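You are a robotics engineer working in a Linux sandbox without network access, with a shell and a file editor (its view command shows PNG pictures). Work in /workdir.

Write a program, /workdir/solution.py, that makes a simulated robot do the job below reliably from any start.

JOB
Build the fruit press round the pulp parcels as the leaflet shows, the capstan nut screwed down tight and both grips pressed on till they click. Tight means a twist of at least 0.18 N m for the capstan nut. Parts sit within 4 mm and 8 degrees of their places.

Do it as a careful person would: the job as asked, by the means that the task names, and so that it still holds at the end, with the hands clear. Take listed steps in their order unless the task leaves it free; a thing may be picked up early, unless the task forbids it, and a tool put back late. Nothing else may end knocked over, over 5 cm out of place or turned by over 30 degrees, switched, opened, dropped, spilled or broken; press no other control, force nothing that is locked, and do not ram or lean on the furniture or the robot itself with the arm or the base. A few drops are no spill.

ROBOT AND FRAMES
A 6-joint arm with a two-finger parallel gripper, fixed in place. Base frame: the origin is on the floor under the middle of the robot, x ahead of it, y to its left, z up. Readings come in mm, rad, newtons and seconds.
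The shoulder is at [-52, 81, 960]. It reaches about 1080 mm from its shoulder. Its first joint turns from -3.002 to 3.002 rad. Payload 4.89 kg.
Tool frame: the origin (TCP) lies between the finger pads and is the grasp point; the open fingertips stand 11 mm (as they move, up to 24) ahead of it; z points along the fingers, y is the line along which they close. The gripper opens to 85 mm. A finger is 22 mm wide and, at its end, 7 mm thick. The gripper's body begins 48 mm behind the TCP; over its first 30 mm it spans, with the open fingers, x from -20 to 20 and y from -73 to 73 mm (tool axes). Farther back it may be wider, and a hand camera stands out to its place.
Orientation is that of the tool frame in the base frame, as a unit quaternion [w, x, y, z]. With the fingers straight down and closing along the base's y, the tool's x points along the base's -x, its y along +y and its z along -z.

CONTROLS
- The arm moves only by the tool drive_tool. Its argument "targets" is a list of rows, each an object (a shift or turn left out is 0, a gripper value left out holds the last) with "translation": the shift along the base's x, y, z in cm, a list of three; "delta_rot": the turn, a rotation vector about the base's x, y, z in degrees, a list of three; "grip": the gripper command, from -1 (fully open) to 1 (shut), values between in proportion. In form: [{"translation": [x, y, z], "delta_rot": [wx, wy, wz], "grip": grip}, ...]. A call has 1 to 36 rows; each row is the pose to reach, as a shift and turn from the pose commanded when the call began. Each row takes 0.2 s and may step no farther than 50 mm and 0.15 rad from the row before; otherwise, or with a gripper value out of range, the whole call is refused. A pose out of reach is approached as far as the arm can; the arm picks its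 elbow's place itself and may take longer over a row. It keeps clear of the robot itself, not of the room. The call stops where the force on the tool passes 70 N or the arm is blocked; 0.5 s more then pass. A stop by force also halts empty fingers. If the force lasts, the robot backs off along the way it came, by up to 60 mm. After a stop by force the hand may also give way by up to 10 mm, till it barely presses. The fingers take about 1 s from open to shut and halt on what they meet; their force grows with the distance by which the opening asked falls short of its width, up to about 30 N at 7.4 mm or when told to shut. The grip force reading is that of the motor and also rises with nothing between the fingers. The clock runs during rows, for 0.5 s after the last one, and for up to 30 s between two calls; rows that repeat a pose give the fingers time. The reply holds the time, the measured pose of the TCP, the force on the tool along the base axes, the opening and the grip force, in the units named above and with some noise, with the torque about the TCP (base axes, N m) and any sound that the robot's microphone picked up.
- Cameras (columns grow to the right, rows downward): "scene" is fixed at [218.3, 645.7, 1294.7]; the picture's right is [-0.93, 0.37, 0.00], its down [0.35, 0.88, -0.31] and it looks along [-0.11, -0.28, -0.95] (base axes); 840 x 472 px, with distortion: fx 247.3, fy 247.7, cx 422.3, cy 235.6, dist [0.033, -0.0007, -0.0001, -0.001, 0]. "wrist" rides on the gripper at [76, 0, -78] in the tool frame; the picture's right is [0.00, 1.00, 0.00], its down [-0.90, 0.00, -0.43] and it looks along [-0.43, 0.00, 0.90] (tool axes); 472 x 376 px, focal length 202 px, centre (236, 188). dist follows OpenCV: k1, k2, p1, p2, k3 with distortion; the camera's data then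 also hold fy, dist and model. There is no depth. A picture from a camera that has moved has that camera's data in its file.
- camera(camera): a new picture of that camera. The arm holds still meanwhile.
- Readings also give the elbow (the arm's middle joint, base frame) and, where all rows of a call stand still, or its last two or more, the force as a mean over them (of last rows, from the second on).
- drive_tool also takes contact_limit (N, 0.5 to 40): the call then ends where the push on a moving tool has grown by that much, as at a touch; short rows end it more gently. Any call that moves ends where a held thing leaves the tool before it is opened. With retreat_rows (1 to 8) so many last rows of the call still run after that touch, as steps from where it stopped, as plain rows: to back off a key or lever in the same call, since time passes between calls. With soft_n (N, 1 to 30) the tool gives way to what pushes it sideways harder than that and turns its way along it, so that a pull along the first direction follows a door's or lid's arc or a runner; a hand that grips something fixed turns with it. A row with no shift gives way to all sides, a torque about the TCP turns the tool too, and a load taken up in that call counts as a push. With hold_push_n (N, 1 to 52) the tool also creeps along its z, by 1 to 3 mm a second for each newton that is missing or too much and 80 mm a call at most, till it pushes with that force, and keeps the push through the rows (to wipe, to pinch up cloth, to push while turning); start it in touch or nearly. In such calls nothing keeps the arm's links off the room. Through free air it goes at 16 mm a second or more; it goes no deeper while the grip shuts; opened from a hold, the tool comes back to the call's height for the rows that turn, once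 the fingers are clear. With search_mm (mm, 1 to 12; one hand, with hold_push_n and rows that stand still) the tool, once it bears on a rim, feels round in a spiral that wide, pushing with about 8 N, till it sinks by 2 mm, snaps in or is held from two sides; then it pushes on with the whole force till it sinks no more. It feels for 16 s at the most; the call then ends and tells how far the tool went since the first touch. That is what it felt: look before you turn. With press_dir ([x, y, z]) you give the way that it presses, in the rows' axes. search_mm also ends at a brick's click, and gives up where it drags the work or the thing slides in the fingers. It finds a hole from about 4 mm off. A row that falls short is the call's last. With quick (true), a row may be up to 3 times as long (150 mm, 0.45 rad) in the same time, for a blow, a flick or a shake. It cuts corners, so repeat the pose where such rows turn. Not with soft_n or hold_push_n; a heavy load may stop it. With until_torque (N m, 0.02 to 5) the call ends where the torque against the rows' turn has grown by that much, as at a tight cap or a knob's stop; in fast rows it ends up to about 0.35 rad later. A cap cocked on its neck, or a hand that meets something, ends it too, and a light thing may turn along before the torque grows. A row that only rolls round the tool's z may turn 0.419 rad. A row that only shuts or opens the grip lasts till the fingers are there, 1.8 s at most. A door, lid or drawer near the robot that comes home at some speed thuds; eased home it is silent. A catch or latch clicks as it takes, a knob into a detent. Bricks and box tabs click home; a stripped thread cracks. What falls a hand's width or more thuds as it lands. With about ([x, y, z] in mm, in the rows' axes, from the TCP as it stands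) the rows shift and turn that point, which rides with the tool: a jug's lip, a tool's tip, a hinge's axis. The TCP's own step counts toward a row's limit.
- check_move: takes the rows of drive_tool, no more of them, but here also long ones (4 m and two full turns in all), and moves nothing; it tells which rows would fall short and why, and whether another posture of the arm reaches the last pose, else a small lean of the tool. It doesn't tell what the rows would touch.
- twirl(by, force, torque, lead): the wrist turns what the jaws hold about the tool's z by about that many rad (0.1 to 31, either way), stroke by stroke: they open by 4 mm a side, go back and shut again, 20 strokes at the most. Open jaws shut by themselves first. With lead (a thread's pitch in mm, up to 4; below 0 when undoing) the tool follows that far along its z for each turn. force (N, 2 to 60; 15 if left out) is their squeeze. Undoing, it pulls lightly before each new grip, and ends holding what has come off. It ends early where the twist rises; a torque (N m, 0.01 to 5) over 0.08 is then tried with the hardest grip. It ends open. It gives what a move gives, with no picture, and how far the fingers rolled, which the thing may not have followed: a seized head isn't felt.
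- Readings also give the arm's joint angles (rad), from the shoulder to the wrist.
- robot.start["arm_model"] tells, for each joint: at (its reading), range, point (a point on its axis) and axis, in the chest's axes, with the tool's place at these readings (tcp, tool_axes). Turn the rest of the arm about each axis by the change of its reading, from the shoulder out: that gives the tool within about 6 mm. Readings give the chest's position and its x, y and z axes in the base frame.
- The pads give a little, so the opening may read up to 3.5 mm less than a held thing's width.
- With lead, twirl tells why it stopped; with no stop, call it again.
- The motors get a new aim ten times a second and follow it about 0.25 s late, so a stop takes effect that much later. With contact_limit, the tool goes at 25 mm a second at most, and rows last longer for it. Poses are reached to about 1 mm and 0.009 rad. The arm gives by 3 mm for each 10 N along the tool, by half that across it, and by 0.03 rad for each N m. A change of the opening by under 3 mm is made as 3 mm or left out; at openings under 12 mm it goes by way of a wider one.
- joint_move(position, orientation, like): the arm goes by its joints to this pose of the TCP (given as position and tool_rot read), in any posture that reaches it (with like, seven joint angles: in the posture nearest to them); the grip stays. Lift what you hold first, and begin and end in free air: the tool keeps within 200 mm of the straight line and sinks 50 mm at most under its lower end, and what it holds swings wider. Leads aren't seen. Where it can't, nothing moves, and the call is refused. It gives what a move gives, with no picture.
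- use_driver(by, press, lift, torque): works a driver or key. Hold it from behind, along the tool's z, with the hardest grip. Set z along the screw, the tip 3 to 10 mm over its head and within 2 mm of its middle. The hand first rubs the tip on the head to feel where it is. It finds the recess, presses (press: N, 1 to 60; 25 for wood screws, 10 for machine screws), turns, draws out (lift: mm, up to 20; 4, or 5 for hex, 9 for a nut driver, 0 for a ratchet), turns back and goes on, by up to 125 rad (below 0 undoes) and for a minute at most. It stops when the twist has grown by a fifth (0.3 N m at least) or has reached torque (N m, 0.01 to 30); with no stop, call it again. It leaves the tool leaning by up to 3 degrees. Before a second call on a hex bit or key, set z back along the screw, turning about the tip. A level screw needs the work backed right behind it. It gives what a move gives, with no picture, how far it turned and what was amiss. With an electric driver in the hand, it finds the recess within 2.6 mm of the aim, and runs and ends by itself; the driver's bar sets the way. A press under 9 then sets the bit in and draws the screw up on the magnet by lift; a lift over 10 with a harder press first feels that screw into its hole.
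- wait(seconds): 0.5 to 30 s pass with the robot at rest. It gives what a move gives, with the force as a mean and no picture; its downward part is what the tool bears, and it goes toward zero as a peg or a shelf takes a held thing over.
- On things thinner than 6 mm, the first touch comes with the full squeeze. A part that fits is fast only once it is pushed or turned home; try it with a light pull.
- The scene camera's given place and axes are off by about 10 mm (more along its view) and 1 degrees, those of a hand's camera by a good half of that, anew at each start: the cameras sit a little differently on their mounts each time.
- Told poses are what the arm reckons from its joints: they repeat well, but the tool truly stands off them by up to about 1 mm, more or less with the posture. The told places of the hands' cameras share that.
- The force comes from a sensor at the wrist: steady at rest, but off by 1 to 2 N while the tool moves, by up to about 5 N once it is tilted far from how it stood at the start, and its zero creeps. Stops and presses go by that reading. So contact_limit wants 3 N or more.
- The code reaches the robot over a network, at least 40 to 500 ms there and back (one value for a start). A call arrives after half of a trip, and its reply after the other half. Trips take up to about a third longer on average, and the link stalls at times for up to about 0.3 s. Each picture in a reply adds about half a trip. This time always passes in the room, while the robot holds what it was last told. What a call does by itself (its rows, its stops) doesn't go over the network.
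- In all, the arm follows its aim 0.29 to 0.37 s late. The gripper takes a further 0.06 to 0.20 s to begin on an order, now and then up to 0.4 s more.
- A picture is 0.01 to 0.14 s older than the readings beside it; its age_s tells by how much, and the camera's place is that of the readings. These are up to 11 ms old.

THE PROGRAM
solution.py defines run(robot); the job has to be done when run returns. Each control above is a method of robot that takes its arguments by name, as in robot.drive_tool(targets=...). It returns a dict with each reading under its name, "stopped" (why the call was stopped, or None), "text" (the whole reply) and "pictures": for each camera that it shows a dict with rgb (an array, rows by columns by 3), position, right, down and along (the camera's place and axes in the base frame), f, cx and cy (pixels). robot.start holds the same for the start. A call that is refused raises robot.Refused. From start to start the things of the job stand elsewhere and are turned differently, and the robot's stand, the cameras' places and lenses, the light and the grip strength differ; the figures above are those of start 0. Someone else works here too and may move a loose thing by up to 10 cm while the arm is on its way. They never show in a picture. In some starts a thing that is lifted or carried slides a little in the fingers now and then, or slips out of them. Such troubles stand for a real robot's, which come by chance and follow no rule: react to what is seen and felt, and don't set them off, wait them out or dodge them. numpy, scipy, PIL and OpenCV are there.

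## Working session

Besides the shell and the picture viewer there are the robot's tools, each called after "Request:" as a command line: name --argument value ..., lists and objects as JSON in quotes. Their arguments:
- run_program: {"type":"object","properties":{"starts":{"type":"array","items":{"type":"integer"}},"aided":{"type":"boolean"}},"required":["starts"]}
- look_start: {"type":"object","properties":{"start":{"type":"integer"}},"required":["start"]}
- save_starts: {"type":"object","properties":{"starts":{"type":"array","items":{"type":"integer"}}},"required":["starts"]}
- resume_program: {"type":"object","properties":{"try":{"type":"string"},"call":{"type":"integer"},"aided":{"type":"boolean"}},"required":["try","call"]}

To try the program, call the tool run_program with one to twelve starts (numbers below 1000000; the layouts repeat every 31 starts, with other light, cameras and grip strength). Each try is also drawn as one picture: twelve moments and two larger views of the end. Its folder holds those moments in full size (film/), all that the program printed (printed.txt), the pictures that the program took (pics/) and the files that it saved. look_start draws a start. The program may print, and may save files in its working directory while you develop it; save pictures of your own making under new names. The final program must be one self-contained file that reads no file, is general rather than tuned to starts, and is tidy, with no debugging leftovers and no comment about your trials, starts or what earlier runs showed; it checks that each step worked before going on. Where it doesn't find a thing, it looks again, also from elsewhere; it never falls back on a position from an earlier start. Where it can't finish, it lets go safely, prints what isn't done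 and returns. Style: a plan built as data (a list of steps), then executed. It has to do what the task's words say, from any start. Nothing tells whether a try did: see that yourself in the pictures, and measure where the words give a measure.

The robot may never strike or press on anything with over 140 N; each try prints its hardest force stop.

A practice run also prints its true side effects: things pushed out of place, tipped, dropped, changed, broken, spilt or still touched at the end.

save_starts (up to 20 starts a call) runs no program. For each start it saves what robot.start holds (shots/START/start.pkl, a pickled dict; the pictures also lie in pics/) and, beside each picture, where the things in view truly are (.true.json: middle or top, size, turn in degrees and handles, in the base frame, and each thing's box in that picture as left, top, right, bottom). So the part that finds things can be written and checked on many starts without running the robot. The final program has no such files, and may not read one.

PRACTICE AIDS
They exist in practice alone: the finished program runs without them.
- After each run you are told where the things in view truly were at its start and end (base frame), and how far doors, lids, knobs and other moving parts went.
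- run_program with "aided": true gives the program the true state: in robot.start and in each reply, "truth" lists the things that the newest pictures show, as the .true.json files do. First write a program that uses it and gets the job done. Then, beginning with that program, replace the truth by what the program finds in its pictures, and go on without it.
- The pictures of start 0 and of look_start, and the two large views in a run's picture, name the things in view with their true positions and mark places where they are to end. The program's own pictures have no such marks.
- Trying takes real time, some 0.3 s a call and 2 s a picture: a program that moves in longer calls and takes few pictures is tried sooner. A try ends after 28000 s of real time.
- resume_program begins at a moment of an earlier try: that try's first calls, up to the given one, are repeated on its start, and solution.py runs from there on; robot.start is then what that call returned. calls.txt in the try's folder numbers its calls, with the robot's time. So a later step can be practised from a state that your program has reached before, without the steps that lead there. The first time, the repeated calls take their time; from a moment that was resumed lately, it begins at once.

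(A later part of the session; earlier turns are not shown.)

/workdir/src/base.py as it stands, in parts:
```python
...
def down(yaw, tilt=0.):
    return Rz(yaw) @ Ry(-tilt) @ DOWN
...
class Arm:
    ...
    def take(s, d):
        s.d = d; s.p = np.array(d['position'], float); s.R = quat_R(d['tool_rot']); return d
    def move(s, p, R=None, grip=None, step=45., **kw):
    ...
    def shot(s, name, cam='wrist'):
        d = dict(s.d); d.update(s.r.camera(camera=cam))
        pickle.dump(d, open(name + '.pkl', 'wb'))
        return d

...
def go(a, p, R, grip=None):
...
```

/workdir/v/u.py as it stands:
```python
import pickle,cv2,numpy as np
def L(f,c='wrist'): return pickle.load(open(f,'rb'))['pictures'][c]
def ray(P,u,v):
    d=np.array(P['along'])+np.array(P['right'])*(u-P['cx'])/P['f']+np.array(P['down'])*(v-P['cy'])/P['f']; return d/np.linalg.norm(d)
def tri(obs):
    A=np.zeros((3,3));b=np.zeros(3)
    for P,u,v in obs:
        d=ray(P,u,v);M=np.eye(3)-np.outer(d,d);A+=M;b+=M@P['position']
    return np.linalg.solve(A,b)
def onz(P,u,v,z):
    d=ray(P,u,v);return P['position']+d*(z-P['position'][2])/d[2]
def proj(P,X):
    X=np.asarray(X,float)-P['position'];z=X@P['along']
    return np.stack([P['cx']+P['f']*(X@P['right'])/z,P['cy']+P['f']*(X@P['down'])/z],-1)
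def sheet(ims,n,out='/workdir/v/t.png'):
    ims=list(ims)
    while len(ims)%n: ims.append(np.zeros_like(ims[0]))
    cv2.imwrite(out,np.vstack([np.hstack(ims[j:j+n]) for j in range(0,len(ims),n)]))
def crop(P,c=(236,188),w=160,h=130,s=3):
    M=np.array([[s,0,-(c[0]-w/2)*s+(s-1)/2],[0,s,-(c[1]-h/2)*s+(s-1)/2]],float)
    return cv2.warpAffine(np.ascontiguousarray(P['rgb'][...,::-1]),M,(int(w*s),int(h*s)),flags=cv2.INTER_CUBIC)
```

```bash
cd /workdir/v; cat >> u.py <<'E'
from scipy.spatial.transform import Rotation as Rot
def pose(f):
    d=pickle.load(open(f,'rb'));q=d['tool_rot'];return np.array(d['position']),Rot.from_quat([q[1],q[2],q[3],q[0]]).as_matrix(),d
def rect(P,O,U,V,ur,vr,s,grid=10,lab=20):
    u,v=np.meshgrid(np.arange(ur[0],ur[1],1/s),np.arange(vr[0],vr[1],1/s))
    X=np.asarray(O)+u[...,None]*np.asarray(U)+v[...,None]*np.asarray(V)
    q=proj(P,X)
    if 'dist' in P:
        x=(q-[P['cx'],P['cy']])/P['f'];r2=(x**2).sum(-1,keepdims=True);q=x*(1+P['dist'][0]*r2+P['dist'][1]*r2**2)*P['f']+[P['cx'],P['cy']]
    q=(q-.5).astype('f4')
    im=cv2.remap(np.ascontiguousarray(P['rgb'][...,::-1]),q[...,0],q[...,1],cv2.INTER_CUBIC)
    o=im.copy()
    if grid:
      for a in range(int(np.ceil(ur[0]/grid))*grid,int(ur[1]),grid):
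        x=int((a-ur[0])*s);cv2.line(o,(x,0),(x,9999),(255,255,0),1)
      for a in range(int(np.ceil(vr[0]/grid))*grid,int(vr[1]),grid):
        x=int((a-vr[0])*s);cv2.line(o,(0,x),(9999,x),(255,255,0),1)
      im=cv2.addWeighted(im,.78,o,.22,0)
      for a in range(int(np.ceil(ur[0]/lab))*lab,int(ur[1]),lab): cv2.putText(im,str(a),(int((a-ur[0])*s)-8,12),0,.4,(255,0,0),1)
      for a in range(int(np.ceil(vr[0]/lab))*lab,int(vr[1]),lab): cv2.putText(im,str(a),(0,int((a-vr[0])*s)+4),0,.4,(255,0,0),1)
    return im
E
python3 -c "
from u import *
ims=[]
for n,ax in [('gs0',0),('gs2',0),('gs1',1),('gs_25',1)]:
    p,R,d=pose(f'../runs/009_start16/{n}.pkl');P=d['pictures']['scene']
    P['rgb']=(255*(P['rgb']/255)**.55).astype('u1')
    ims.append(rect(P,p,R[:,ax],R[:,2],(-115,115),(-190,40),2,20,20))
sheet(ims,4)"
```

```text
(no output)
```

View /workdir/v/t.png

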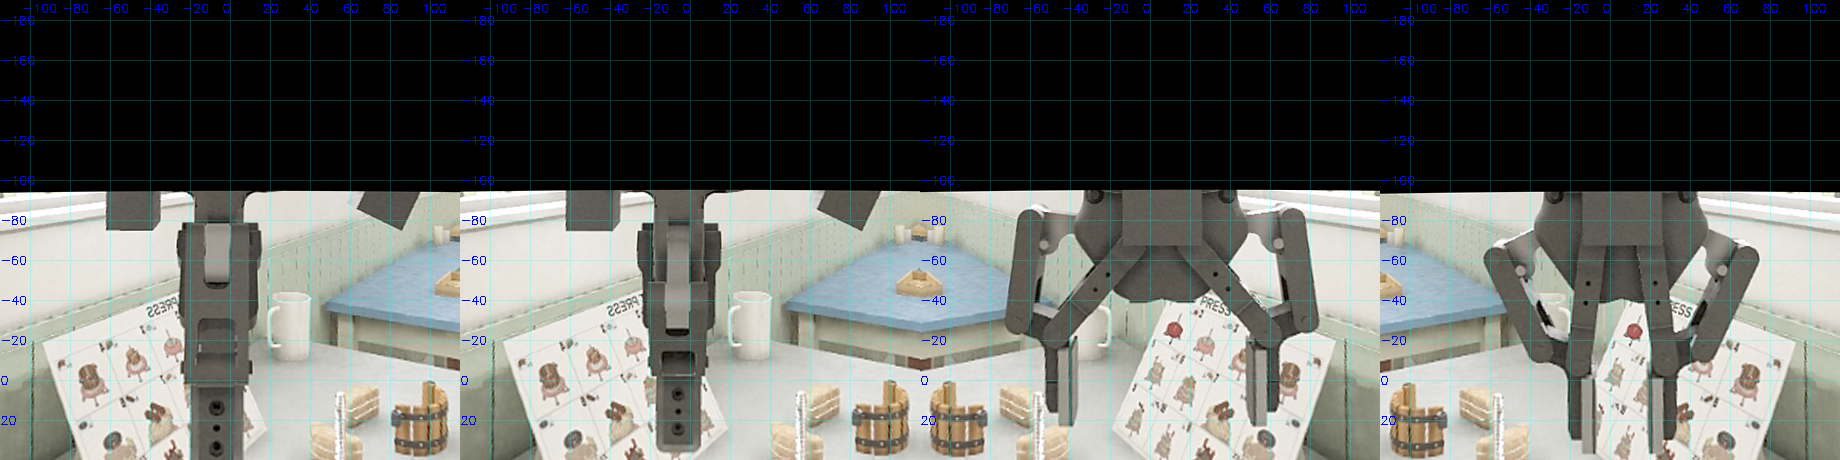

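```bash
cd /workdir; mkdir -p d16; cp runs/009_start16/*.pkl d16/; cat > src/x1.py <<'E'
def run(robot):
    a = Arm(robot)
    S=robot.start['pictures']['scene']; c=S['position']; al=S['along']
    h=al[:2]/np.linalg.norm(al[:2]); az=np.arctan2(h[1],h[0])
    p=np.array([*(c[:2]+h*380),c[2]-340])
    go(a,p,down(az-np.pi/2)); a.shot('gs0','scene')
    go(a,p,down(az-np.pi)); a.shot('gs1','scene')
    go(a,p,down(az)); a.shot('gs3','scene')
    go(a,[600,-450,860],down(0))
    for g in (-1,-.5,0,.2,.4,.6,.8,1):
        d=a.take(robot.drive_tool(targets=[dict(grip=g)]))
        a.shot('gf%d'%round(d['opening']))
    go(a,[600,-450,790],down(0))
    for i in range(3):
        d=a.move([600,-450,755],contact_limit=5,step=10); print(d['text'])
        d=a.take(robot.wait(seconds=.5)); print(a.p,d['wrist_force'])
        d=a.take(robot.drive_tool(targets=[dict(translation=[0,0,1])])); print(a.p,d['wrist_force'],d['clock'])
    go(a,[600,-450,900],down(0))
    for y in (0,1,2,-1,-2):
        d=go(a,[600,-450,900],down(y-.6,.7)); print(a.p,Rot.from_matrix(a.R@down(y-.6,.7).T).as_rotvec().round(4),d['wrist_force'],d['ft_torque'],d['joint angles'])
        d=a.take(robot.wait(seconds=.5)); print(a.p,Rot.from_matrix(a.R@down(y-.6,.7).T).as_rotvec().round(4),d['wrist_force'],d['ft_torque'])
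E
cat src/base.py src/x1.py > solution.py
```

```text
(no output)
```

Request:
run_program --starts '[16]' --aided true

```text
start 16: the program ran to its end; ended at 60 s after 46 calls; force stops 0; side effects: none; picture: runs/010_start16/film.png
truly, at the start (base frame, mm): fruit press pan middle [700.0, 150.0, 846.0], turned -90.0 degrees; drain disc middle [541.0, 391.0, 758.0], turned 37.0 degrees; pulp parcel middle [805.0, 336.0, 769.0], turned -172.0 degrees; basket half middle [530.0, 613.0, 782.0], turned -88.0 degrees; locking staple middle [561.0, -141.0, 769.0], turned -83.0 degrees; pressing board middle [762.0, -23.0, 757.0], turned -92.0 degrees; pressing block middle [887.0, 88.0, 752.0], turned 148.0 degrees; pulp parcel middle [829.0, 525.0, 769.0], turned -75.0 degrees; basket half middle [686.0, 505.0, 782.0], turned 97.0 degrees; locking staple middle [565.0, -181.0, 769.0], turned -83.0 degrees; pressing board middle [794.0, -238.0, 757.0], turned -174.0 degrees; pressing block middle [653.0, -107.0, 752.0], turned 138.0 degrees; pressure plate middle [666.0, -318.0, 749.0], turned 77.0 degrees; capstan nut middle [855.0, -41.0, 754.0], turned 102.0 degrees; wooden grip middle [542.0, -338.0, 752.0], turned 156.0 degrees; wooden grip middle [647.0, 6.0, 752.0], turned -159.0 degrees
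truly, at the end (base frame, mm): fruit press pan middle [700.0, 150.0, 846.0], turned -90.0 degrees; drain disc middle [541.0, 391.0, 758.0], turned 37.0 degrees; locking staple middle [561.0, -141.0, 769.0], turned -83.0 degrees; pressing board middle [762.0, -23.0, 757.0], turned -92.0 degrees; locking staple middle [565.0, -181.0, 769.0], turned -83.0 degrees; pressing board middle [794.0, -238.0, 757.0], turned -174.0 degrees; pressing block middle [653.0, -107.0, 752.0], turned 138.0 degrees; pressure plate middle [666.0, -318.0, 749.0], turned 77.0 degrees; wooden grip middle [542.0, -338.0, 752.0], turned 156.0 degrees; wooden grip middle [647.0, 6.0, 752.0], turned -159.0 degrees; staple block middle [563.0, -161.0, 750.0], turned -83.0 degrees
1, 1.2]
ft_torque: [0.02, -0.05, 0.0]
opening: 0.0
grasp_force: 22.9
joint angles: [-0.885, 0.77, 0.0, 1.525, 2.297, 1.576, -0.881]
elbow: [252.9, -224.0, 1265.1]
joints allow a turn about the tool's z of: [3.84, -2.094]
chest position: [-0.0, 0.2, 960.1]
chest axes: [[1.0, 0.0, 0.0], [0.0, 1.0, 0.0], [0.0, 0.0, 1.0]]
stopped in row 2: the force on the tool changed by as much as was asked; the commanded pose now lies on the row's line, as far along as the tool got
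[ 599.9 -450.   763.7] [-0.3, -0.1, -0.3]
[ 599.9 -450.   773.4] [-0.3, -0.1, -1.0] 34.3
stopped stopped in row 2: the force on the tool changed by as much as was asked; the commanded pose now lies on the row's line, as far along as the tool got [ 599.5 -450.   763.8]
clock: 35.7
position: [599.5, -450.0, 763.8]
tool_rot: [-0.001, 0.002, 1.0, -0.003]
wrist_force: [-0.2, 0.4, 1.0]
ft_torque: [0.0, 0.03, 0.02]
opening: 0.0
grasp_force: 22.6
joint angles: [-0.885, 0.77, 0.0, 1.525, 2.297, 1.576, -0.881]
elbow: [253.0, -224.0, 1265.0]
joints allow a turn about the tool's z of: [3.84, -2.094]
chest position: [-0.0, 0.2, 960.1]
chest axes: [[1.0, 0.0, 0.0], [0.0, 1.0, 0.0], [0.0, 0.0, 1.0]]
stopped in row 2: the force on the tool changed by as much as was asked; the commanded pose now lies on the row's line, as far along as the tool got
[ 599.6 -450.   763.8] [0.1, 0.0, 0.3]
[ 599.6 -449.9  773.6] [0.1, 0.0, -0.7] 37.6
[ 599.6 -450.4  900.5] [-0.0017  0.0008  0.0076] [-0.4, -0.2, 0.2] [0.06, -0.04, 0.04] [-0.97, 0.513, 0.0, 1.957, 3.133, 1.332, -0.297]
[ 599.6 -450.5  900.2] [0.     0.0023 0.0099] [-0.1, -0.2, 0.4] [0.07, 0.0, 0.03]
[ 600.1 -449.6  900. ] [-0.0008 -0.0036 -0.0085] [-1.4, -0.8, -0.2] [0.1, -0.14, 0.0] [-1.121, 0.55, 0.0, 1.689, 2.295, 0.869, -1.491]
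[ 600.3 -449.7  899.9] [-0.002  -0.0039 -0.011 ] [-1.5, -1.0, 0.0] [0.14, -0.13, 0.04]
[ 599.8 -449.8  900. ] [-0.0001  0.0032  0.0092] [-1.8, -0.3, -0.5] [0.12, -0.2, -0.15] [-1.033, 0.852, 0.0, 0.979, 1.257, 1.147, -2.567]
[ 599.9 -450.   899.8] [0.0014 0.0054 0.007 ] [-1.9, -0.7, -0.6] [0.16, -0.21, -0.16]
[ 599.7 -449.3  900.7] [ 0.0028  0.0017 -0.0031] [0.1, 0.6, 0.2] [-0.03, -0.04, 0.0] [-0.712, 0.588, 0.0, 1.756, 2.829, 2.094, 0.756]
[ 599.7 -449.5  900.7] [ 0.0029  0.0027 -0.0004] [0.5, 0.3, 0.0] [-0.01, 0.0, -0.03]
[ 600.  -450.3  899.4] [-0.0022  0.0033  0.0042] [-0.1, 0.7, -0.5] [-0.06, -0.02, 0.09] [-0.675, 0.777, 0.0, 1.19, 1.688, 2.225, 2.014]
[ 600.  -450.4  899.5] [-0.0022  0.0026 -0.0024] [0.1, 1.0, -0.8] [-0.09, 0.01, 0.1]
```

```bash
cd /workdir/v; cp ../runs/010_start16/gf*.pkl ../d16/; python3 -c "
from u import *
ims=[]
for n,ax in [('gs0',0),('gs1',1),('gs3',1)]:
    p,R,d=pose(f'../runs/010_start16/{n}.pkl');P=d['pictures']['scene']
    P['rgb']=(255*(P['rgb']/255)**.55).astype('u1')
    ims.append(rect(P,p,R[:,ax],R[:,2],(-115,125),(-290,40),2,20,20))
sheet(ims,3)"
```

```text
(no output)
```

View /workdir/v/t.png

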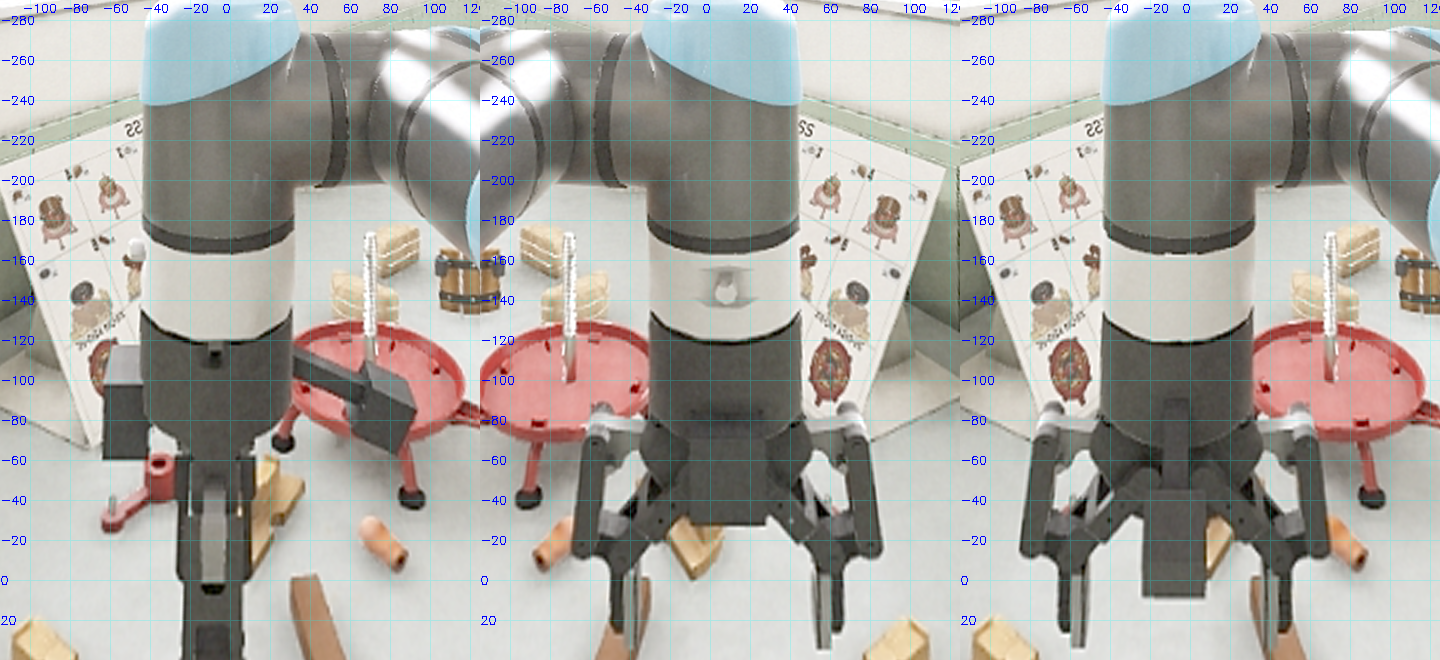

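```bash
cd /workdir
python3 - <<'E'
import json,numpy as np,collections
R=collections.defaultdict(list)
for i in range(31):
    t=json.load(open(f'shots/{i}/pics/000_scene.true.json'))['things']
    for x in t:
        c=x['centre'];R[x['name']].append((round(np.hypot(c[0]-60,c[1])),i))
for k,v in R.items():
    v.sort();print(k,v[0],v[len(v)//2],v[-7:])
E
python3 - <<'E'
import pickle,numpy as np
for i in (0,1,3,7):
    d=pickle.load(open(f'/workdir/shots/{i}/start.pkl','rb'))['arm_model'];print(d['point'],d['range'][0])
E
```

```text
fruit press pan (566, 9) (715, 23) [(769, 25), (770, 22), (771, 8), (771, 20), (774, 15), (796, 11), (838, 24)]
drain disc (464, 17) (648, 30) [(707, 15), (721, 25), (740, 5), (740, 11), (746, 8), (757, 10), (880, 14)]
pulp parcel (409, 9) (850, 0) [(976, 24), (995, 22), (1000, 26), (1020, 5), (1039, 2), (1062, 14), (1073, 3)]
basket half (502, 17) (839, 30) [(960, 24), (970, 14), (970, 28), (1004, 10), (1010, 8), (1054, 15), (1080, 11)]
locking staple (460, 7) (665, 4) [(740, 28), (741, 17), (761, 0), (777, 17), (796, 0), (836, 19), (870, 19)]
pressing board (452, 7) (627, 8) [(800, 20), (806, 5), (821, 11), (866, 13), (889, 0), (920, 18), (961, 14)]
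pressing block (439, 13) (803, 12) [(885, 5), (887, 29), (925, 15), (926, 14), (933, 3), (989, 24), (1009, 15)]
pressure plate (684, 16) (839, 17) [(925, 5), (942, 4), (945, 22), (946, 11), (984, 28), (988, 8), (993, 25)]
capstan nut (580, 13) (791, 24) [(876, 28), (879, 26), (882, 19), (884, 25), (885, 2), (888, 5), (944, 17)]
wooden grip (488, 9) (674, 13) [(811, 28), (832, 2), (845, 24), (847, 8), (871, 17), (890, 11), (917, 8)]
[[60.0, 0.0, 0.0], [-51.9, 80.7, 0.0], [-51.9, 80.7, 0.0], [45.4, -8.3, 424.7], [264.4, 295.5, 309.2], [161.4, 369.8, 309.2], [219.9, 451.0, 209.3]] [-2.96706, 2.96706]
[[60.0, 0.0, 0.0], [111.6, 128.0, 0.0], [111.6, 128.0, 0.0], [55.0, 9.5, 424.9], [414.9, -135.4, 369.1], [462.4, -17.6, 369.1], [555.2, -55.0, 269.2]] [-2.96706, 2.96706]
[[60.0, 0.0, 0.0], [196.8, -18.2, 0.0], [196.8, -18.2, 0.0], [61.1, -44.9, 422.7], [9.7, -431.3, 380.8], [135.6, -448.0, 380.8], [122.3, -547.1, 280.8]] [-2.96706, 2.96706]
[[60.0, 0.0, 0.0], [90.3, 134.6, 0.0], [90.3, 134.6, 0.0], [66.7, 5.7, 425.0], [434.7, -77.1, 318.1], [462.6, 46.8, 318.1], [559.9, 25.0, 217.9]] [-2.96706, 2.96706]
```

```bash
cd /workdir
python3 - <<'E'
import json,numpy as np,collections
for i in range(31):
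    t=json.load(open(f'shots/{i}/pics/000_scene.true.json'))['things']
    for x in t:
        c=x['centre'];r=np.hypot(c[0]-60,c[1]);az=np.degrees(np.arctan2(c[1],c[0]-60))
        if r>915 : print(i,x['name'][-6:],round(r),round((x['yaw']-az+180)%360-180),end=' | ')
E
python3 - <<'E'
import pickle,numpy as np
d=pickle.load(open(f'/workdir/shots/1/start.pkl','rb'))['arm_model'];print();print(d['at'],d['axis'],d['tcp'])
import json
for i in range(31):
    for x in json.load(open(f'/workdir/shots/{i}/pics/000_wrist.true.json'))['things']+json.load(open(f'/workdir/shots/{i}/pics/000_scene.true.json'))['things']:
        if x['name'] in('staple block','leaflet'): print(i,x)
import glob
S={}
for f in glob.glob('/workdir/d9/*.pkl')+glob.glob('/workdir/d16/*.pkl'):
    for x in pickle.load(open(f,'rb'))['truth']: S[x['name']]=x
for k,x in S.items():
    if x['name'].split()[-1] not in 'pan disc parcel half staple board plate nut grip': print(x)
E
```

```text
2 parcel 1039 -35 | 2  plate 925 -103 | 3 parcel 1073 151 | 3 t half 934 -129 | 3  block 933 -168 | 4  plate 942 -50 | 5 parcel 1020 106 | 5 t half 922 -133 | 5  plate 925 -70 | 6 t half 954 100 | 7 parcel 933 36 | 7 t half 941 -135 | 8 parcel 936 136 | 8 t half 1010 74 | 8  plate 988 -72 | 8 n grip 917 -175 | 10 parcel 931 -56 | 10 t half 1004 38 | 11 parcel 939 64 | 11 t half 1080 -2 | 11  plate 946 76 | 12 parcel 946 48 | 14 parcel 1062 36 | 14 t half 970 -141 | 14  board 961 -166 | 14  block 926 -79 | 15 parcel 971 74 | 15  block 925 77 | 15 t half 1054 -60 | 15  block 1009 -84 | 16 parcel 931 -109 | 17 an nut 944 -6 | 18 parcel 916 76 | 18  board 920 114 | 20 parcel 949 -105 | 21 parcel 970 104 | 22 parcel 995 -22 | 22  plate 945 -165 | 24 parcel 976 -17 | 24 t half 960 59 | 24  block 989 -45 | 25 parcel 954 112 | 25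 t half 923 -135 | 25  plate 993 6 | 26 parcel 1000 -173 | 28 parcel 937 -110 | 28 t half 970 -61 | 28  plate 984 -47 | 29 parcel 936 -60 | 30 parcel 938 -63 | 
[-0.38293, -0.0192, 0.0, 1.73294, 1.71426, 1.57062, -0.38258] [[0.0, 0.0, 1.0], [0.3737, 0.9276, 0.0], [0.0, 0.0, 0.0], [0.3737, 0.9276, 0.0], [-0.3737, -0.9276, 0.0], [-0.9276, 0.3737, -0.0005], [0.0005, -0.0001, -1.0]] [555.3, -55.0, 127.1]
{'name': 'pressing block', 'centre': [653.0, -107.0, 752.0], 'size': [24.0, 92.0, 24.0], 'yaw': 138.0, 'tilt': 0, 'foot_top_z': [740.0, 764.0]}
{'name': 'staple block', 'centre': [563.0, -161.0, 750.0], 'size': [70.0, 60.0, 20.0], 'yaw': -83.0, 'tilt': 0, 'foot_top_z': [740.0, 760.0]}
```

```bash
cd /workdir/v; cat > ba.py <<'E'
from u import *
import glob,itertools
from scipy.optimize import least_squares
fs=sorted(glob.glob('../d9/*.pkl'))
Ps=[L(f) for f in fs]
sift=cv2.SIFT_create(contrastThreshold=.02,enable_precise_upscale=True)
mask=np.full((376,472),255,'u1');mask[228:,:150]=0;mask[228:,300:]=0
F=[sift.detectAndCompute(cv2.cvtColor(P['rgb'],cv2.COLOR_RGB2GRAY),mask) for P in Ps]
C=np.array([np.stack([P['right'],P['down'],P['along']],1) for P in Ps]);O=np.array([P['position'] for P in Ps])
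bf=cv2.BFMatcher();M=[]
for i,j in itertools.combinations(range(len(Ps)),2):
    for m,n in bf.knnMatch(F[i][1],F[j][1],2):
        if m.distance<.7*n.distance: M.append((i,j,*F[i][0][m.queryIdx].pt,*F[j][0][m.trainIdx].pt))
M=np.array(M);I=M[:,0].astype(int);J=M[:,1].astype(int)
def res(x,f=201.5):
    if len(x)>6: f=x[6]
    Cc=C@Rot.from_rotvec(x[3:6]).as_matrix();Oc=O+C@x[:3]
    def rays(k,uv):
        d=np.c_[(uv+.5-[236,188])/f,np.ones(len(uv))]
        if len(x)>7: d[:,:2]*=1+x[7]*(d[:,:2]**2).sum(1,keepdims=True)
        d=np.einsum('nij,nj->ni',Cc[k],d);return d/np.linalg.norm(d,axis=1)[:,None]
    a=rays(I,M[:,2:4]);b=rays(J,M[:,4:6]);t=Oc[J]-Oc[I]
    return 201*(np.cross(a,b)*t).sum(1)/np.sqrt((np.cross(t,a)**2).sum(1)+(np.cross(t,b)**2).sum(1))
x=np.zeros(6);print(len(M),np.median(abs(res(x))))
k=abs(res(x))<10;M,I,J=M[k],I[k],J[k]
for s in (2,.7,.3):
    x=least_squares(res,x,loss='cauchy',f_scale=s,x_scale=[1,1,1,.005,.005,.005]).x;print(len(M),x.round(4),np.median(abs(res(x))))
np.save('m9.npy',x)
x=least_squares(res,np.r_[x,201.5,0],loss='cauchy',f_scale=.3,x_scale=[1,1,1,.005,.005,.005,1,.01]).x;print(x.round(4),np.median(abs(res(x))))
p,R,d=pose(fs[0]);print(R.T@(O[0]-p),R.T@C[0])
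E
python3 ba.py
```

```text
4347 44.266283529913764
958 [ 3.2866e+00 -1.7604e+00  8.9920e+00  3.7000e-03  8.1000e-03  3.8000e-03] 1.5980717784968415
958 [ 4.7268e+00 -1.1883e+00  8.7929e+00  5.6000e-03  4.4000e-03  3.8000e-03] 1.4288390235260604
958 [ 4.9495e+00 -1.0660e+00  8.6097e+00  5.9000e-03  3.8000e-03  3.9000e-03] 1.4966419869077405
[ 4.847000e+00 -9.452000e-01  9.558000e+00  6.400000e-03  4.100000e-03
  3.800000e-03  2.010931e+02  2.200000e-03] 1.4743664880149105
[ 7.78344831e+01 -4.96445634e-02 -7.98428505e+01] [[-2.62270192e-04 -9.02242437e-01 -4.31272446e-01]
 [ 1.00002019e+00 -4.46946347e-04  3.27299832e-04]
 [-4.87447910e-04 -4.31274952e-01  9.02222246e-01]]
```

```bash
cd /workdir/v; cat >> u.py <<'E'
def cal(P,x):
    P=dict(P);C=np.stack([P['right'],P['down'],P['along']],1)
    P['position']=P['position']+C@x[:3];C=C@Rot.from_rotvec(x[3:6]).as_matrix()
    P['right'],P['down'],P['along']=C.T;return P
def ax(y):
    y=np.radians(y);return np.array([np.cos(y),np.sin(y),0]),np.array([-np.sin(y),np.cos(y),0]),np.array([0,0,1.])
E
python3 -c "
from u import *
m=np.load('m9.npy')
def Q(n): return cal(L(f'../d9/{n}.pkl'),m)
X,Y,Z=ax(-178);o=np.array([624.5,30,740])
a=rect(Q('pan0'),o+62*Z,X,Y,(-105,105),(-135,105),2.6)
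b=rect(Q('pan5'),o,Y,-Z,(-135,105),(-220,20),2.6)
X,Y,Z=ax(-23);o=np.array([637,545,740])-35*Y
c=rect(Q('half0'),o+85*Z,X,Y,(-100,100),(-10,80),3.12)
d=rect(Q('half4'),o+11*Y,X,-Z,(-100,100),(-100,10),3.12)
r=np.vstack([c,d]);print(a.shape,b.shape,r.shape)
cv2.imwrite('t.png',np.hstack([a[:624],b[:624],r[:624]]))
"
```

```text
(624, 546, 3) (624, 624, 3) (625, 624, 3)
```

View /workdir/v/t.png

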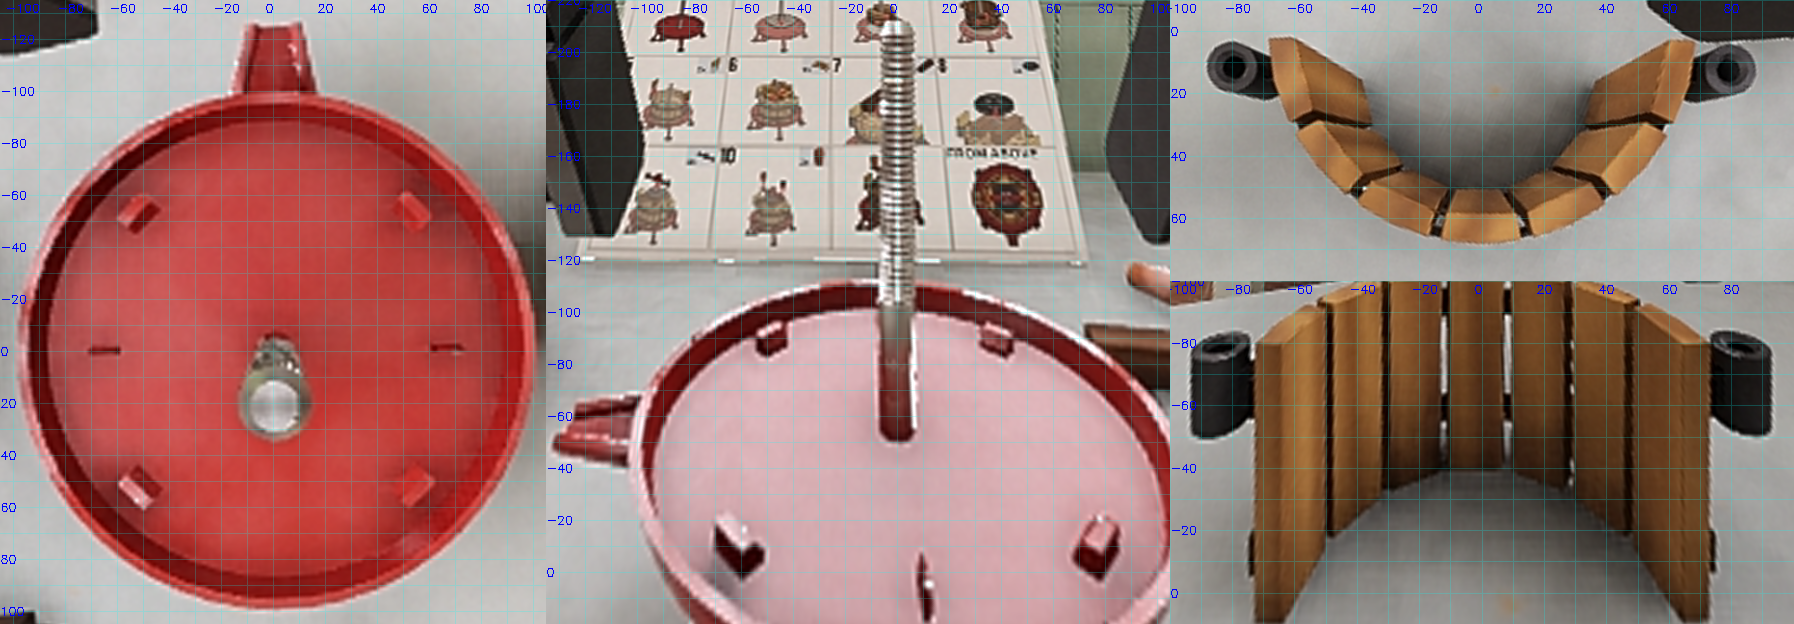

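```bash
cd /workdir; cat > src/a_geom.py <<'E'
"""Builds the fruit press: finds the parts with the wrist camera and fits them in the leaflet's order."""
import itertools

import cv2
import numpy as np
from scipy.spatial import ConvexHull
from scipy.spatial.transform import Rotation

# ---------------------------------------------------------------- poses (4 x 4, mm and rad)

DEG = np.pi / 180
UP = np.array([0.0, 0.0, 1.0])


def shift(x=0.0, y=0.0, z=0.0):
    pose = np.eye(4)
    pose[:3, 3] = x, y, z
    return pose


def turn(x=0.0, y=0.0, z=0.0):
    pose = np.eye(4)
    pose[:3, :3] = cv2.Rodrigues(np.array([x, y, z], float))[0]
    return pose


def twist(six):
    return shift(*six[:3]) @ turn(*six[3:6])


def inverse(pose):
    back = np.eye(4)
    back[:3, :3] = pose[:3, :3].T
    back[:3, 3] = -pose[:3, :3].T @ pose[:3, 3]
    return back


def apply(pose, points):
    return np.asarray(points, float) @ pose[:3, :3].T + pose[:3, 3]


def rotvec(pose):
    return Rotation.from_matrix(pose[:3, :3]).as_rotvec()


def heading(pose):
    return np.arctan2(pose[1, 0], pose[0, 0])


def wrap(angle):
    return (angle + np.pi) % (2 * np.pi) - np.pi


def norm(vector):
    return np.linalg.norm(vector, axis=-1)


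def gap(a, b):
    """Level distance between the origins of two poses."""
    return norm(a[:2, 3] - b[:2, 3])


# ---------------------------------------------------------------- shapes made of convex solids

def box(x0, x1, y0, y1, z0, z1):
    return np.array(list(itertools.product((x0, x1), (y0, y1), (z0, z1))), float)


def arc(radius, start=0.0, end=360.0, count=37):
    angles = np.linspace(start, end, count) * DEG
    return radius * np.c_[np.cos(angles), np.sin(angles)]


def prism(outline, *heights):
    return np.array([(x, y, z) for z in heights for x, y in outline], float)


def lathe(profile, x=0.0, y=0.0, count=37):
    return np.vstack([prism(arc(r, count=count)[:-1] + (x, y), z) for r, z in profile])


def ring(radius, z, x=0.0, y=0.0):
    return prism(arc(radius, count=int(np.clip(2 * radius, 13, 73))) + (x, y), z)


def spun(solid, degrees):
    return apply(turn(z=degrees * DEG), solid)


def faces_of(solid):
    faces = ConvexHull(solid).equations
    return faces[np.unique(faces.round(4), axis=0, return_index=True)[1]]


class Shape:
    """Convex solids, hollow ones that hide nothing, and lines drawn on upward faces."""

    def __init__(self, solids, hollow=(), lines=(), crease=28.0, step=2.0):
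        self.solids = list(solids) + list(hollow)
        self.faces = [faces_of(solid) for solid in solids]
        self.corners = np.vstack(self.solids + list(lines))
        edges, first = [], 0
        for solid in self.solids:
            hull = ConvexHull(solid)
            for one, others in enumerate(hull.neighbors):
                for other in others[others > one]:
                    left, right = hull.equations[one, :3], hull.equations[other, :3]
                    if left @ right < 0.9999:
                        ends = np.intersect1d(hull.simplices[one], hull.simplices[other])
                        edges.append((*(ends + first), *left, *right, left @ right < np.cos(crease * DEG)))
            first += len(solid)
        for line in lines:
            edges += [(first + i, first + i + 1, *UP, *UP, True) for i in range(len(line) - 1)]
            first += len(line)
        edges = np.array(edges)
        ends = edges[:, :2].astype(int)
        lengths = norm(self.corners[ends[:, 1]] - self.corners[ends[:, 0]])
        counts = np.maximum(1, np.round(lengths / step)).astype(int)
        self.share = np.concatenate([(np.arange(n) + 0.5) / n for n in counts])[:, None]
        self.ends, edges = np.repeat(ends, counts, 0), np.repeat(edges, counts, 0)
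        start, end = self.corners[self.ends[:, 0]], self.corners[self.ends[:, 1]]
        self.points = start + self.share * (end - start)
        self.tangents = (end - start) / norm(end - start)[:, None]
        self.left, self.right, self.sharp = edges[:, 2:5], edges[:, 5:8], edges[:, 8] > 0
        self.middle = (self.corners.min(0) + self.corners.max(0)) / 2
        self.radius = norm(self.corners - self.middle).max()

    def edges_facing(self, eye):
        """Indices of the edge points that lie on a crease or on the outline, seen from the eye."""
        rays = eye - self.points
        left, right = (rays * self.left).sum(1) > 0, (rays * self.right).sum(1) > 0
        return np.flatnonzero((left != right) | (self.sharp & left))

    def hides(self, eye, points, swell):
        """Which points the solids, swollen by so many mm, hide from the eye."""
        hidden = np.zeros(len(points), bool)
        rays = points - eye
        along = np.clip(rays @ (self.middle - eye) / (rays * rays).sum(1), 0, 1)
        near = np.flatnonzero(norm(eye + along[:, None] * rays - self.middle) < self.radius + 3)
        for faces in self.faces if len(near) else ():
            start = points[near] @ faces[:, :3].T + faces[:, 3] - swell
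            slope = faces[:, :3] @ eye + faces[:, 3] - swell - start
            cross = -start / np.where(np.abs(slope) < 1e-9, 1e-9, slope)
            enter = np.where(slope < 0, cross, 0).max(1).clip(0)
            leave = np.where(slope >= 0, cross, 1).min(1)
            hidden[near] |= enter < leave
        return hidden


def hand_solids(opening):
    """The gripper's pads and links at this opening, then its body and camera, in the tool frame."""
    side = opening / 2
    reach = np.sqrt(57.5 ** 2 - (side - 5.7) ** 2)
    swing = np.arctan2(37, 44) - np.arctan2(side - 5.7, reach)
    tip, joint = reach - 33.2, np.array([side + 7.5, reach - 77.5])
    outer = joint + (18, -6.5)
    knuckle = np.array([30.6, -83.5]) + turn(z=swing)[:2, :2] @ (31.5, -3.7)

    def link(half_width, *pivots):
        return [(x, *(pivot + rim)) for x in (-half_width, half_width)
                for pivot in pivots for rim in arc(6.5, 0, 315, 8)]

    pad = [(x, side + y, tip + z) for x in (-11, 11) for y, z in ((0, 0), (7, 0), (13, -30), (13, -38), (0, -38))]
    finger = [pad, link(13.5, joint, outer), link(19.5, joint, np.array([13.2, -77.5])),
              link(13.5, outer, knuckle), link(8, knuckle, np.array([30.6, -83.5]))]
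    camera = [(x, y, z) for y in (-15, 15) for x, z in ((68, -93), (93, -81), (105, -106), (80, -118))]
    stalk = [(x, y, z) for y in (-7, 7) for x, z in ((30, -136), (30, -122), (80, -100), (80, -114))]
    body = [np.vstack([box(-16, 16, -22, 22, -50, -48), box(-16, 16, -41, 41, -92, -76)]),
            lathe([(39, -290), (39, -98), (30, -88)], count=13), box(-57, -30, -19, 19, -126, -83), camera, stalk]
    fingers = [np.array(part) * (1, sign, 1) for part in finger for sign in (1, -1)]
    return fingers + [np.array(part, float) for part in body]
E
cat > src/c_fit.py <<'E'


# ---------------------------------------------------------------- fitting shapes to pictures

class View:
    """A wrist picture with the told place of its camera and the state of the hand."""

    def __init__(self, picture, tool, opening):
        self.rgb = np.ascontiguousarray(picture["rgb"])
        self.focal, self.centre = picture["f"], np.array([picture["cx"], picture["cy"]]) - 0.5
        self.told = shift(*picture["position"])
        axes = np.c_[picture["right"], picture["down"], picture["along"]]
        self.told[:3, :3] = Rotation.from_matrix(axes).as_matrix()
        self.camera, self.tool, self.opening = self.told, tool, opening
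        self.hand = Shape(hand_solids(opening)[:10], step=50)
        mix = np.array([[0.3, 0.5, 0.2], [0.8, -0.8, 0], [0, 0.6, -0.6]], np.float32)
        self.tones = self.rgb.astype(np.float32) @ mix.T

    def project(self, points, camera=None):
        local = apply(inverse(self.camera if camera is None else camera), points)
        return local[..., :2] / np.maximum(local[..., 2:], 1.0) * self.focal + self.centre

    def inside(self, pixels, margin=3):
        return ((pixels > margin) & (pixels < np.array(self.rgb.shape[1::-1]) - 1 - margin)).all(-1)

    def on_level(self, pixels, z):
        """Where the rays through these pixels meet the level plane at height z."""
        flat = (np.asarray(pixels, float) - self.centre) / self.focal
        rays = np.concatenate([flat, np.ones_like(flat[..., :1])], -1) @ self.camera[:3, :3].T
        return self.camera[:3, 3] + rays * (z - self.camera[2, 3]) / np.minimum(rays[..., 2:], -1e-3)

    def visible(self, shape, pose, others=()):
        """Indices of the shape's edge points that this picture should show."""
        eye = self.camera[:3, 3]
        index = shape.edges_facing(apply(inverse(pose), eye))
        index = index[self.inside(self.project(apply(pose, shape.points[index])))]
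        screens = [(shape, pose, -0.15), (self.hand, self.tool, 1.2)] + [(*other, 0.3) for other in others]
        for screen, place, swell in screens:
            points = apply(inverse(place) @ pose, shape.points[index])
            index = index[~screen.hides(apply(inverse(place), eye), points, swell)]
        return index

    def find_edges(self, points, tangents, reach):
        """Looks across each expected edge; gives the best edge's pixel, the normal and the edge's contrast."""
        pixels = self.project(points)
        along = self.project(points + 0.5 * tangents) - pixels
        foreshortened = norm(along) < 0.1 * self.focal / norm(points - self.camera[:3, 3])
        along /= norm(along)[:, None] + 1e-9
        normals = along[:, ::-1] * (1, -1)
        offsets = np.arange(-np.ceil(reach) - 1.5, np.ceil(reach) + 1.6, 0.5)
        grid = pixels[:, None] + offsets[:, None] * normals[:, None]
        profile = sum(cv2.remap(self.tones, (grid + side * along[:, None]).astype(np.float32), None,
                                cv2.INTER_CUBIC, borderMode=cv2.BORDER_REPLICATE) for side in (-1, 0, 1)) / 3
        slope = norm(profile[:, 2:] - profile[:, :-2])
        before, here, after = slope[:, :-2], slope[:, 1:-1], slope[:, 2:]
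        offsets = offsets[2:-2]
        merit = np.where((here >= before) & (here > after), np.sqrt(here), 0) * np.exp(-(offsets / reach) ** 2)
        best = (np.arange(len(points)), merit.argmax(1))
        bend = np.minimum(before[best] - 2 * here[best] + after[best], -1e-6)
        offset = offsets[best[1]] + np.clip(0.25 * (before[best] - after[best]) / bend, -0.5, 0.5)
        contrast = np.where((merit[best] > 0) & ~foreshortened, here[best], 0)
        return pixels + offset[:, None] * normals, normals, contrast


def fit_edges(scene, spread, reaches):
    """Finds the numbers x, each expected within its spread of 0, that lay the shapes on the pictures' edges.

    scene(x) lists (view, camera pose, shape, shape's pose, other shapes that may hide it).
    Gives x, the share of the expected edge points that were found and their count.
    """
    spread = np.asarray(spread, float)
    x, agreement, count = np.zeros(len(spread)), 0.0, 0
    for reach in reaches:
        found = []
        for view, camera, shape, pose, others in scene(x):
            view.camera = camera
            index = view.visible(shape, pose, others)
            found.append((index, *view.find_edges(apply(pose, shape.points[index]),
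                                                  shape.tangents[index] @ pose[:3, :3].T, reach))
                         if len(index) else (index, np.zeros((0, 2)), np.zeros((0, 2)), np.zeros(0)))
        contrast = np.concatenate([entry[3] for entry in found])
        count = len(contrast)
        if count < 12:
            return x, 0.0, count
        trust = contrast ** 2 / (contrast ** 2 + 8.0 ** 2)

        def misses(values):
            return np.concatenate([((view.project(apply(pose, shape.points[index]), camera) - pixels) * normals).sum(1)
                                   for (view, camera, shape, pose, _), (index, pixels, normals, _)
                                   in zip(scene(values), found)])

        miss = misses(x)
        slopes = np.array([(misses(x + 1e-3 * step) - miss) * 1e3 for step in np.diag(spread)]).T
        change, scale = np.zeros(len(x)), max(0.35, 0.25 * reach)
        for _ in range(6):
            weight = trust / (1 + ((miss + slopes @ change) / scale) ** 2) / (3 * scale) ** 2
            normal = slopes.T @ (slopes * weight[:, None]) + np.eye(len(x))
            change = -np.linalg.solve(normal, slopes.T @ (weight * miss) + x / spread)
        x = x + change * spread
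        agreement = np.mean(trust * (np.abs(miss + slopes @ change) < 0.7))
    return x, agreement, count
E
cat > v/pm.py <<'E'
# parametric models for offline fitting
import sys;sys.path.insert(0,'/workdir/v')
exec(open('/workdir/src/a_geom.py').read());exec(open('/workdir/src/c_fit.py').read())
def pan(R=98,Ri=94,zr=68,zf=56,rs=7,zs=208,rt=4.5,zt=212,l0=70,l1=78,l2=73,lw=6,zl=64,b0=60,b1=72,zb=62,bw=1,s1=126,sw0=15,sw1=11,zs1=62,Rb=96,zb0=52):
    lug=[(x,y,z) for y in(-lw,lw) for x,z in((l0,zf),(l1,zf),(l1,zl),(l2,zl))]
    rib=[(x,y,z) for x in(b0,b1) for y,z in((-bw,zf),(bw,zf),(0,zb))]
    spout=[(s*w,-y,z) for s in(1,-1) for w,y,z in((sw0,97,zr-2),(sw0-3,97,zf-2),(sw1,s1,zs1),(sw1-2,s1,zs1-8))]
    return dict(solids=[lathe([(rs,zf),(rs,zs),(rt,zt)],count=25)]+[spun(lug,45+90*k) for k in range(4)]+[spun(rib,a) for a in(0,180)]+[np.array(spout),lathe([(Rb-6,zb0),(Rb-6,zf-.01)])*[1,1,1]][:1],
        hollow=[lathe([(Rb,zb0),(R,zr)],count=73)],lines=[ring(Ri,zr)])
def disc(R=56,t=3,rh=12.5,h=36,rb=8):
    return dict(solids=[lathe([(R,0),(R,t)],count=49),lathe([(rh,t),(rh,h)])],lines=[ring(rb,h)])
def plate(R=41,t=6,rh=15,h=18,rb=8): return disc(R,t,rh,h,rb)
def parcel(R=56,y0=14,c=5,h=58,cz=5,e=3):
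    def D(i):
        a=np.degrees(np.arcsin((y0+i+e)/(R-i)));o=arc(R-i,a,180-a,21);return np.vstack([o,[(o[-1,0]+e*.7,y0+i),(o[0,0]-e*.7,y0+i)]])
    return dict(solids=[np.vstack([prism(D(c),0,h),prism(D(c*.3),cz*.3,h-cz*.3),prism(D(0),cz,h-cz)])],crease=80)
def half(Ri=60,Ro=68,h=85,w=11.6,p=25.3,ex=82,ey=12,er=9,e0=55,e1=80,eb=4.2,Rh=69.5,h0=60,h1=72,g0=12,g1=24):
    st=prism(np.vstack([arc(Ro,90-w,90+w,5),arc(Ri,90+w,90-w,2)]),0,h)
    return dict(solids=[spun(st,p*k) for k in range(-3,4)]+[lathe([(er,e0),(er,e1)],s*ex,ey,25) for s in(1,-1)],lines=[ring(eb,e1,s*ex,ey) for s in(1,-1)])
def board(R=57.5,y0=1.5,t=9,nx=9,ny=9,r0=21,r1=38,rl=43,zn=27,h=35,c0=10.5,c1=9,e0=38,e1=40.5):
    a=np.degrees(np.arcsin(y0/R));o=arc(R,a,180-a,25)
    wing=prism(np.vstack([o[:12],[(nx,ny),(nx,y0)]]),0,t)
    mid=prism([o[11],o[12],o[13],(-nx,ny),(nx,ny)],0,t)
    def tooth(a,b,c,d): return np.array([(x,y,z) for y in(r0,r1) for x,z in((a,zn),(b,h),(c,h),(d,zn))])
    return dict(solids=[wing,wing*[-1,1,1],mid,box(-rl,rl,r0,r1,t,zn),tooth(-c0,-c1,c1,c0),tooth(e0,e1,rl,rl),tooth(-e0,-e1,-rl,-rl)])
def block(w=12,l=46,h=24): return dict(solids=[box(-w,w,-l,l,0,h)])
def nut(rh=14.5,h=28,rb=6.8,a=56,rp=10,z0=4,z1=14,w=7,pr=3,ph=27):
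    return dict(solids=[lathe([(rh,0),(rh,h)]),box(-a,a,-w,w,z0+.01,z1-.01)]+[lathe([(rp,z0),(rp,z1)],s*a,0,25) for s in(1,-1)]+[lathe([(pr,z1),(pr,ph)],s*a,0,13) for s in(1,-1)],lines=[ring(rb,h)])
def holder(a=35,b=30,h=20,sx=20,w=3.8,l=18,z0=32,z1=54,py=12,pr=2.5):
    return dict(solids=[box(-a,a,-b,b,0,h)]+[box(s*sx-w,s*sx+w,-l,l,z0,z1) for s in(1,-1)]+[lathe([(pr,h),(pr,z0)],s*sx,q*py,13) for s in(1,-1) for q in(1,-1)])
def grip(r0=9.5,r1=10.4,z1=14,r2=12,z2=30,r3=11.6,z3=36,r4=8.5,h=42):
    return dict(solids=[lathe([(r0,0),(r1,z1),(r2,z2),(r3,z3),(r4,h)],count=25)],crease=40)
E
cat > v/fitall.py <<'E'
from pm import *
import pickle,inspect,glob,json,u
import pm
def mkview(f):
    p,R,d=u.pose(f);T=shift(*p);T[:3,:3]=R
    return View(d['pictures']['wrist'],T,d['opening'])
def P(x,y,a,dy=0): return shift(x,y,740)@turn(z=a*DEG)@shift(0,dy,0)
LY=shift(0,0,9.5)@turn(x=86*DEG)@shift(0,0,0)
items=[('pan','pan',range(7),P(624,45,-178,15)),('disc','disc',range(3),P(563,380,0)),('half','half',range(6),P(637,545,-23,-35)),
('parcel','parcel',range(4),P(728,254,24,-35)),('block','block',range(2),P(747,-138,172)),('board','board',range(5),P(606,-174,-94,-29.5)),
('plate','plate',range(2),P(841,-264,0)),('nut','nut',range(4),P(693,-295,72)),('holder','staple',range(4),P(559.5,-321.5,-128)),
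('grip','grip2',range(4),P(457,-283,23-90,21)@LY),('grip','grip',range(3),P(842,-180,32+90,21)@LY)]
def overlay(v,S,T,c=None,w=190,h=150,s=3,oth=()):
    c=v.project(apply(T,S.middle)) if c is None else c
    im=u.crop(dict(rgb=v.rgb),c,w,h,s)
    for q in v.project(apply(T,S.points[v.visible(S,T,oth)])):
        q=(q-[c[0]-w/2,c[1]-h/2])*s+(s-1)/2;cv2.circle(im,(int(round(q[0])),int(round(q[1]))),1,(0,255,0),-1)
    return im
if __name__=='__main__':
    m=np.load('m9.npy');out={};ims=[]
    for kind,nm,ks,T in items:
        S=Shape(**getattr(pm,kind)());vs=[mkview(f'../d9/{nm}{k}.pkl') for k in ks]
        for v in vs: v.camera=v.told@twist(m)
        def sc(x): 
            Q=shift(x[0],x[1],0)@shift(*T[:3,3])@turn(z=x[2])@shift(*-T[:3,3])@T
            return [(v,v.camera,S,Q,()) for v in vs]
        x,ag,n=fit_edges(sc,[5,5,.1],[8,6,4,3,2,1.5]);print(nm,x.round(2),round(ag,2),n)
        Q=sc(x)[0][3];out[nm]=Q;ims.append(overlay(vs[1],S,Q,s=2.4))
    pickle.dump(out,open('poses9.pkl','wb'));u.sheet(ims,4)
E
cd v; time python3 fitall.py
```

```text
pan [-1.27  0.44 -0.  ] 0.75 7555
disc [-3.06 -0.94 -0.  ] 0.32 967
half [-0.41 -0.25  0.01] 0.6 6348
parcel [ 0.24 -1.32 -0.06] 0.41 665
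block [-0.72  0.34  0.  ] 0.57 302
board [-0.62  0.51 -0.01] 0.38 2389
plate [-1.76 -0.46  0.  ] 0.61 535
nut [-0.89  0.02 -0.01] 0.48 1513
staple [-1.04  0.    0.  ] 0.64 1624
grip2 [-0.83 -0.18  0.  ] 0.62 302
grip [ 0.12  0.35 -0.02] 0.3 245
real	0m2.810s
user	0m2.603s
sys	0m0.191s
```

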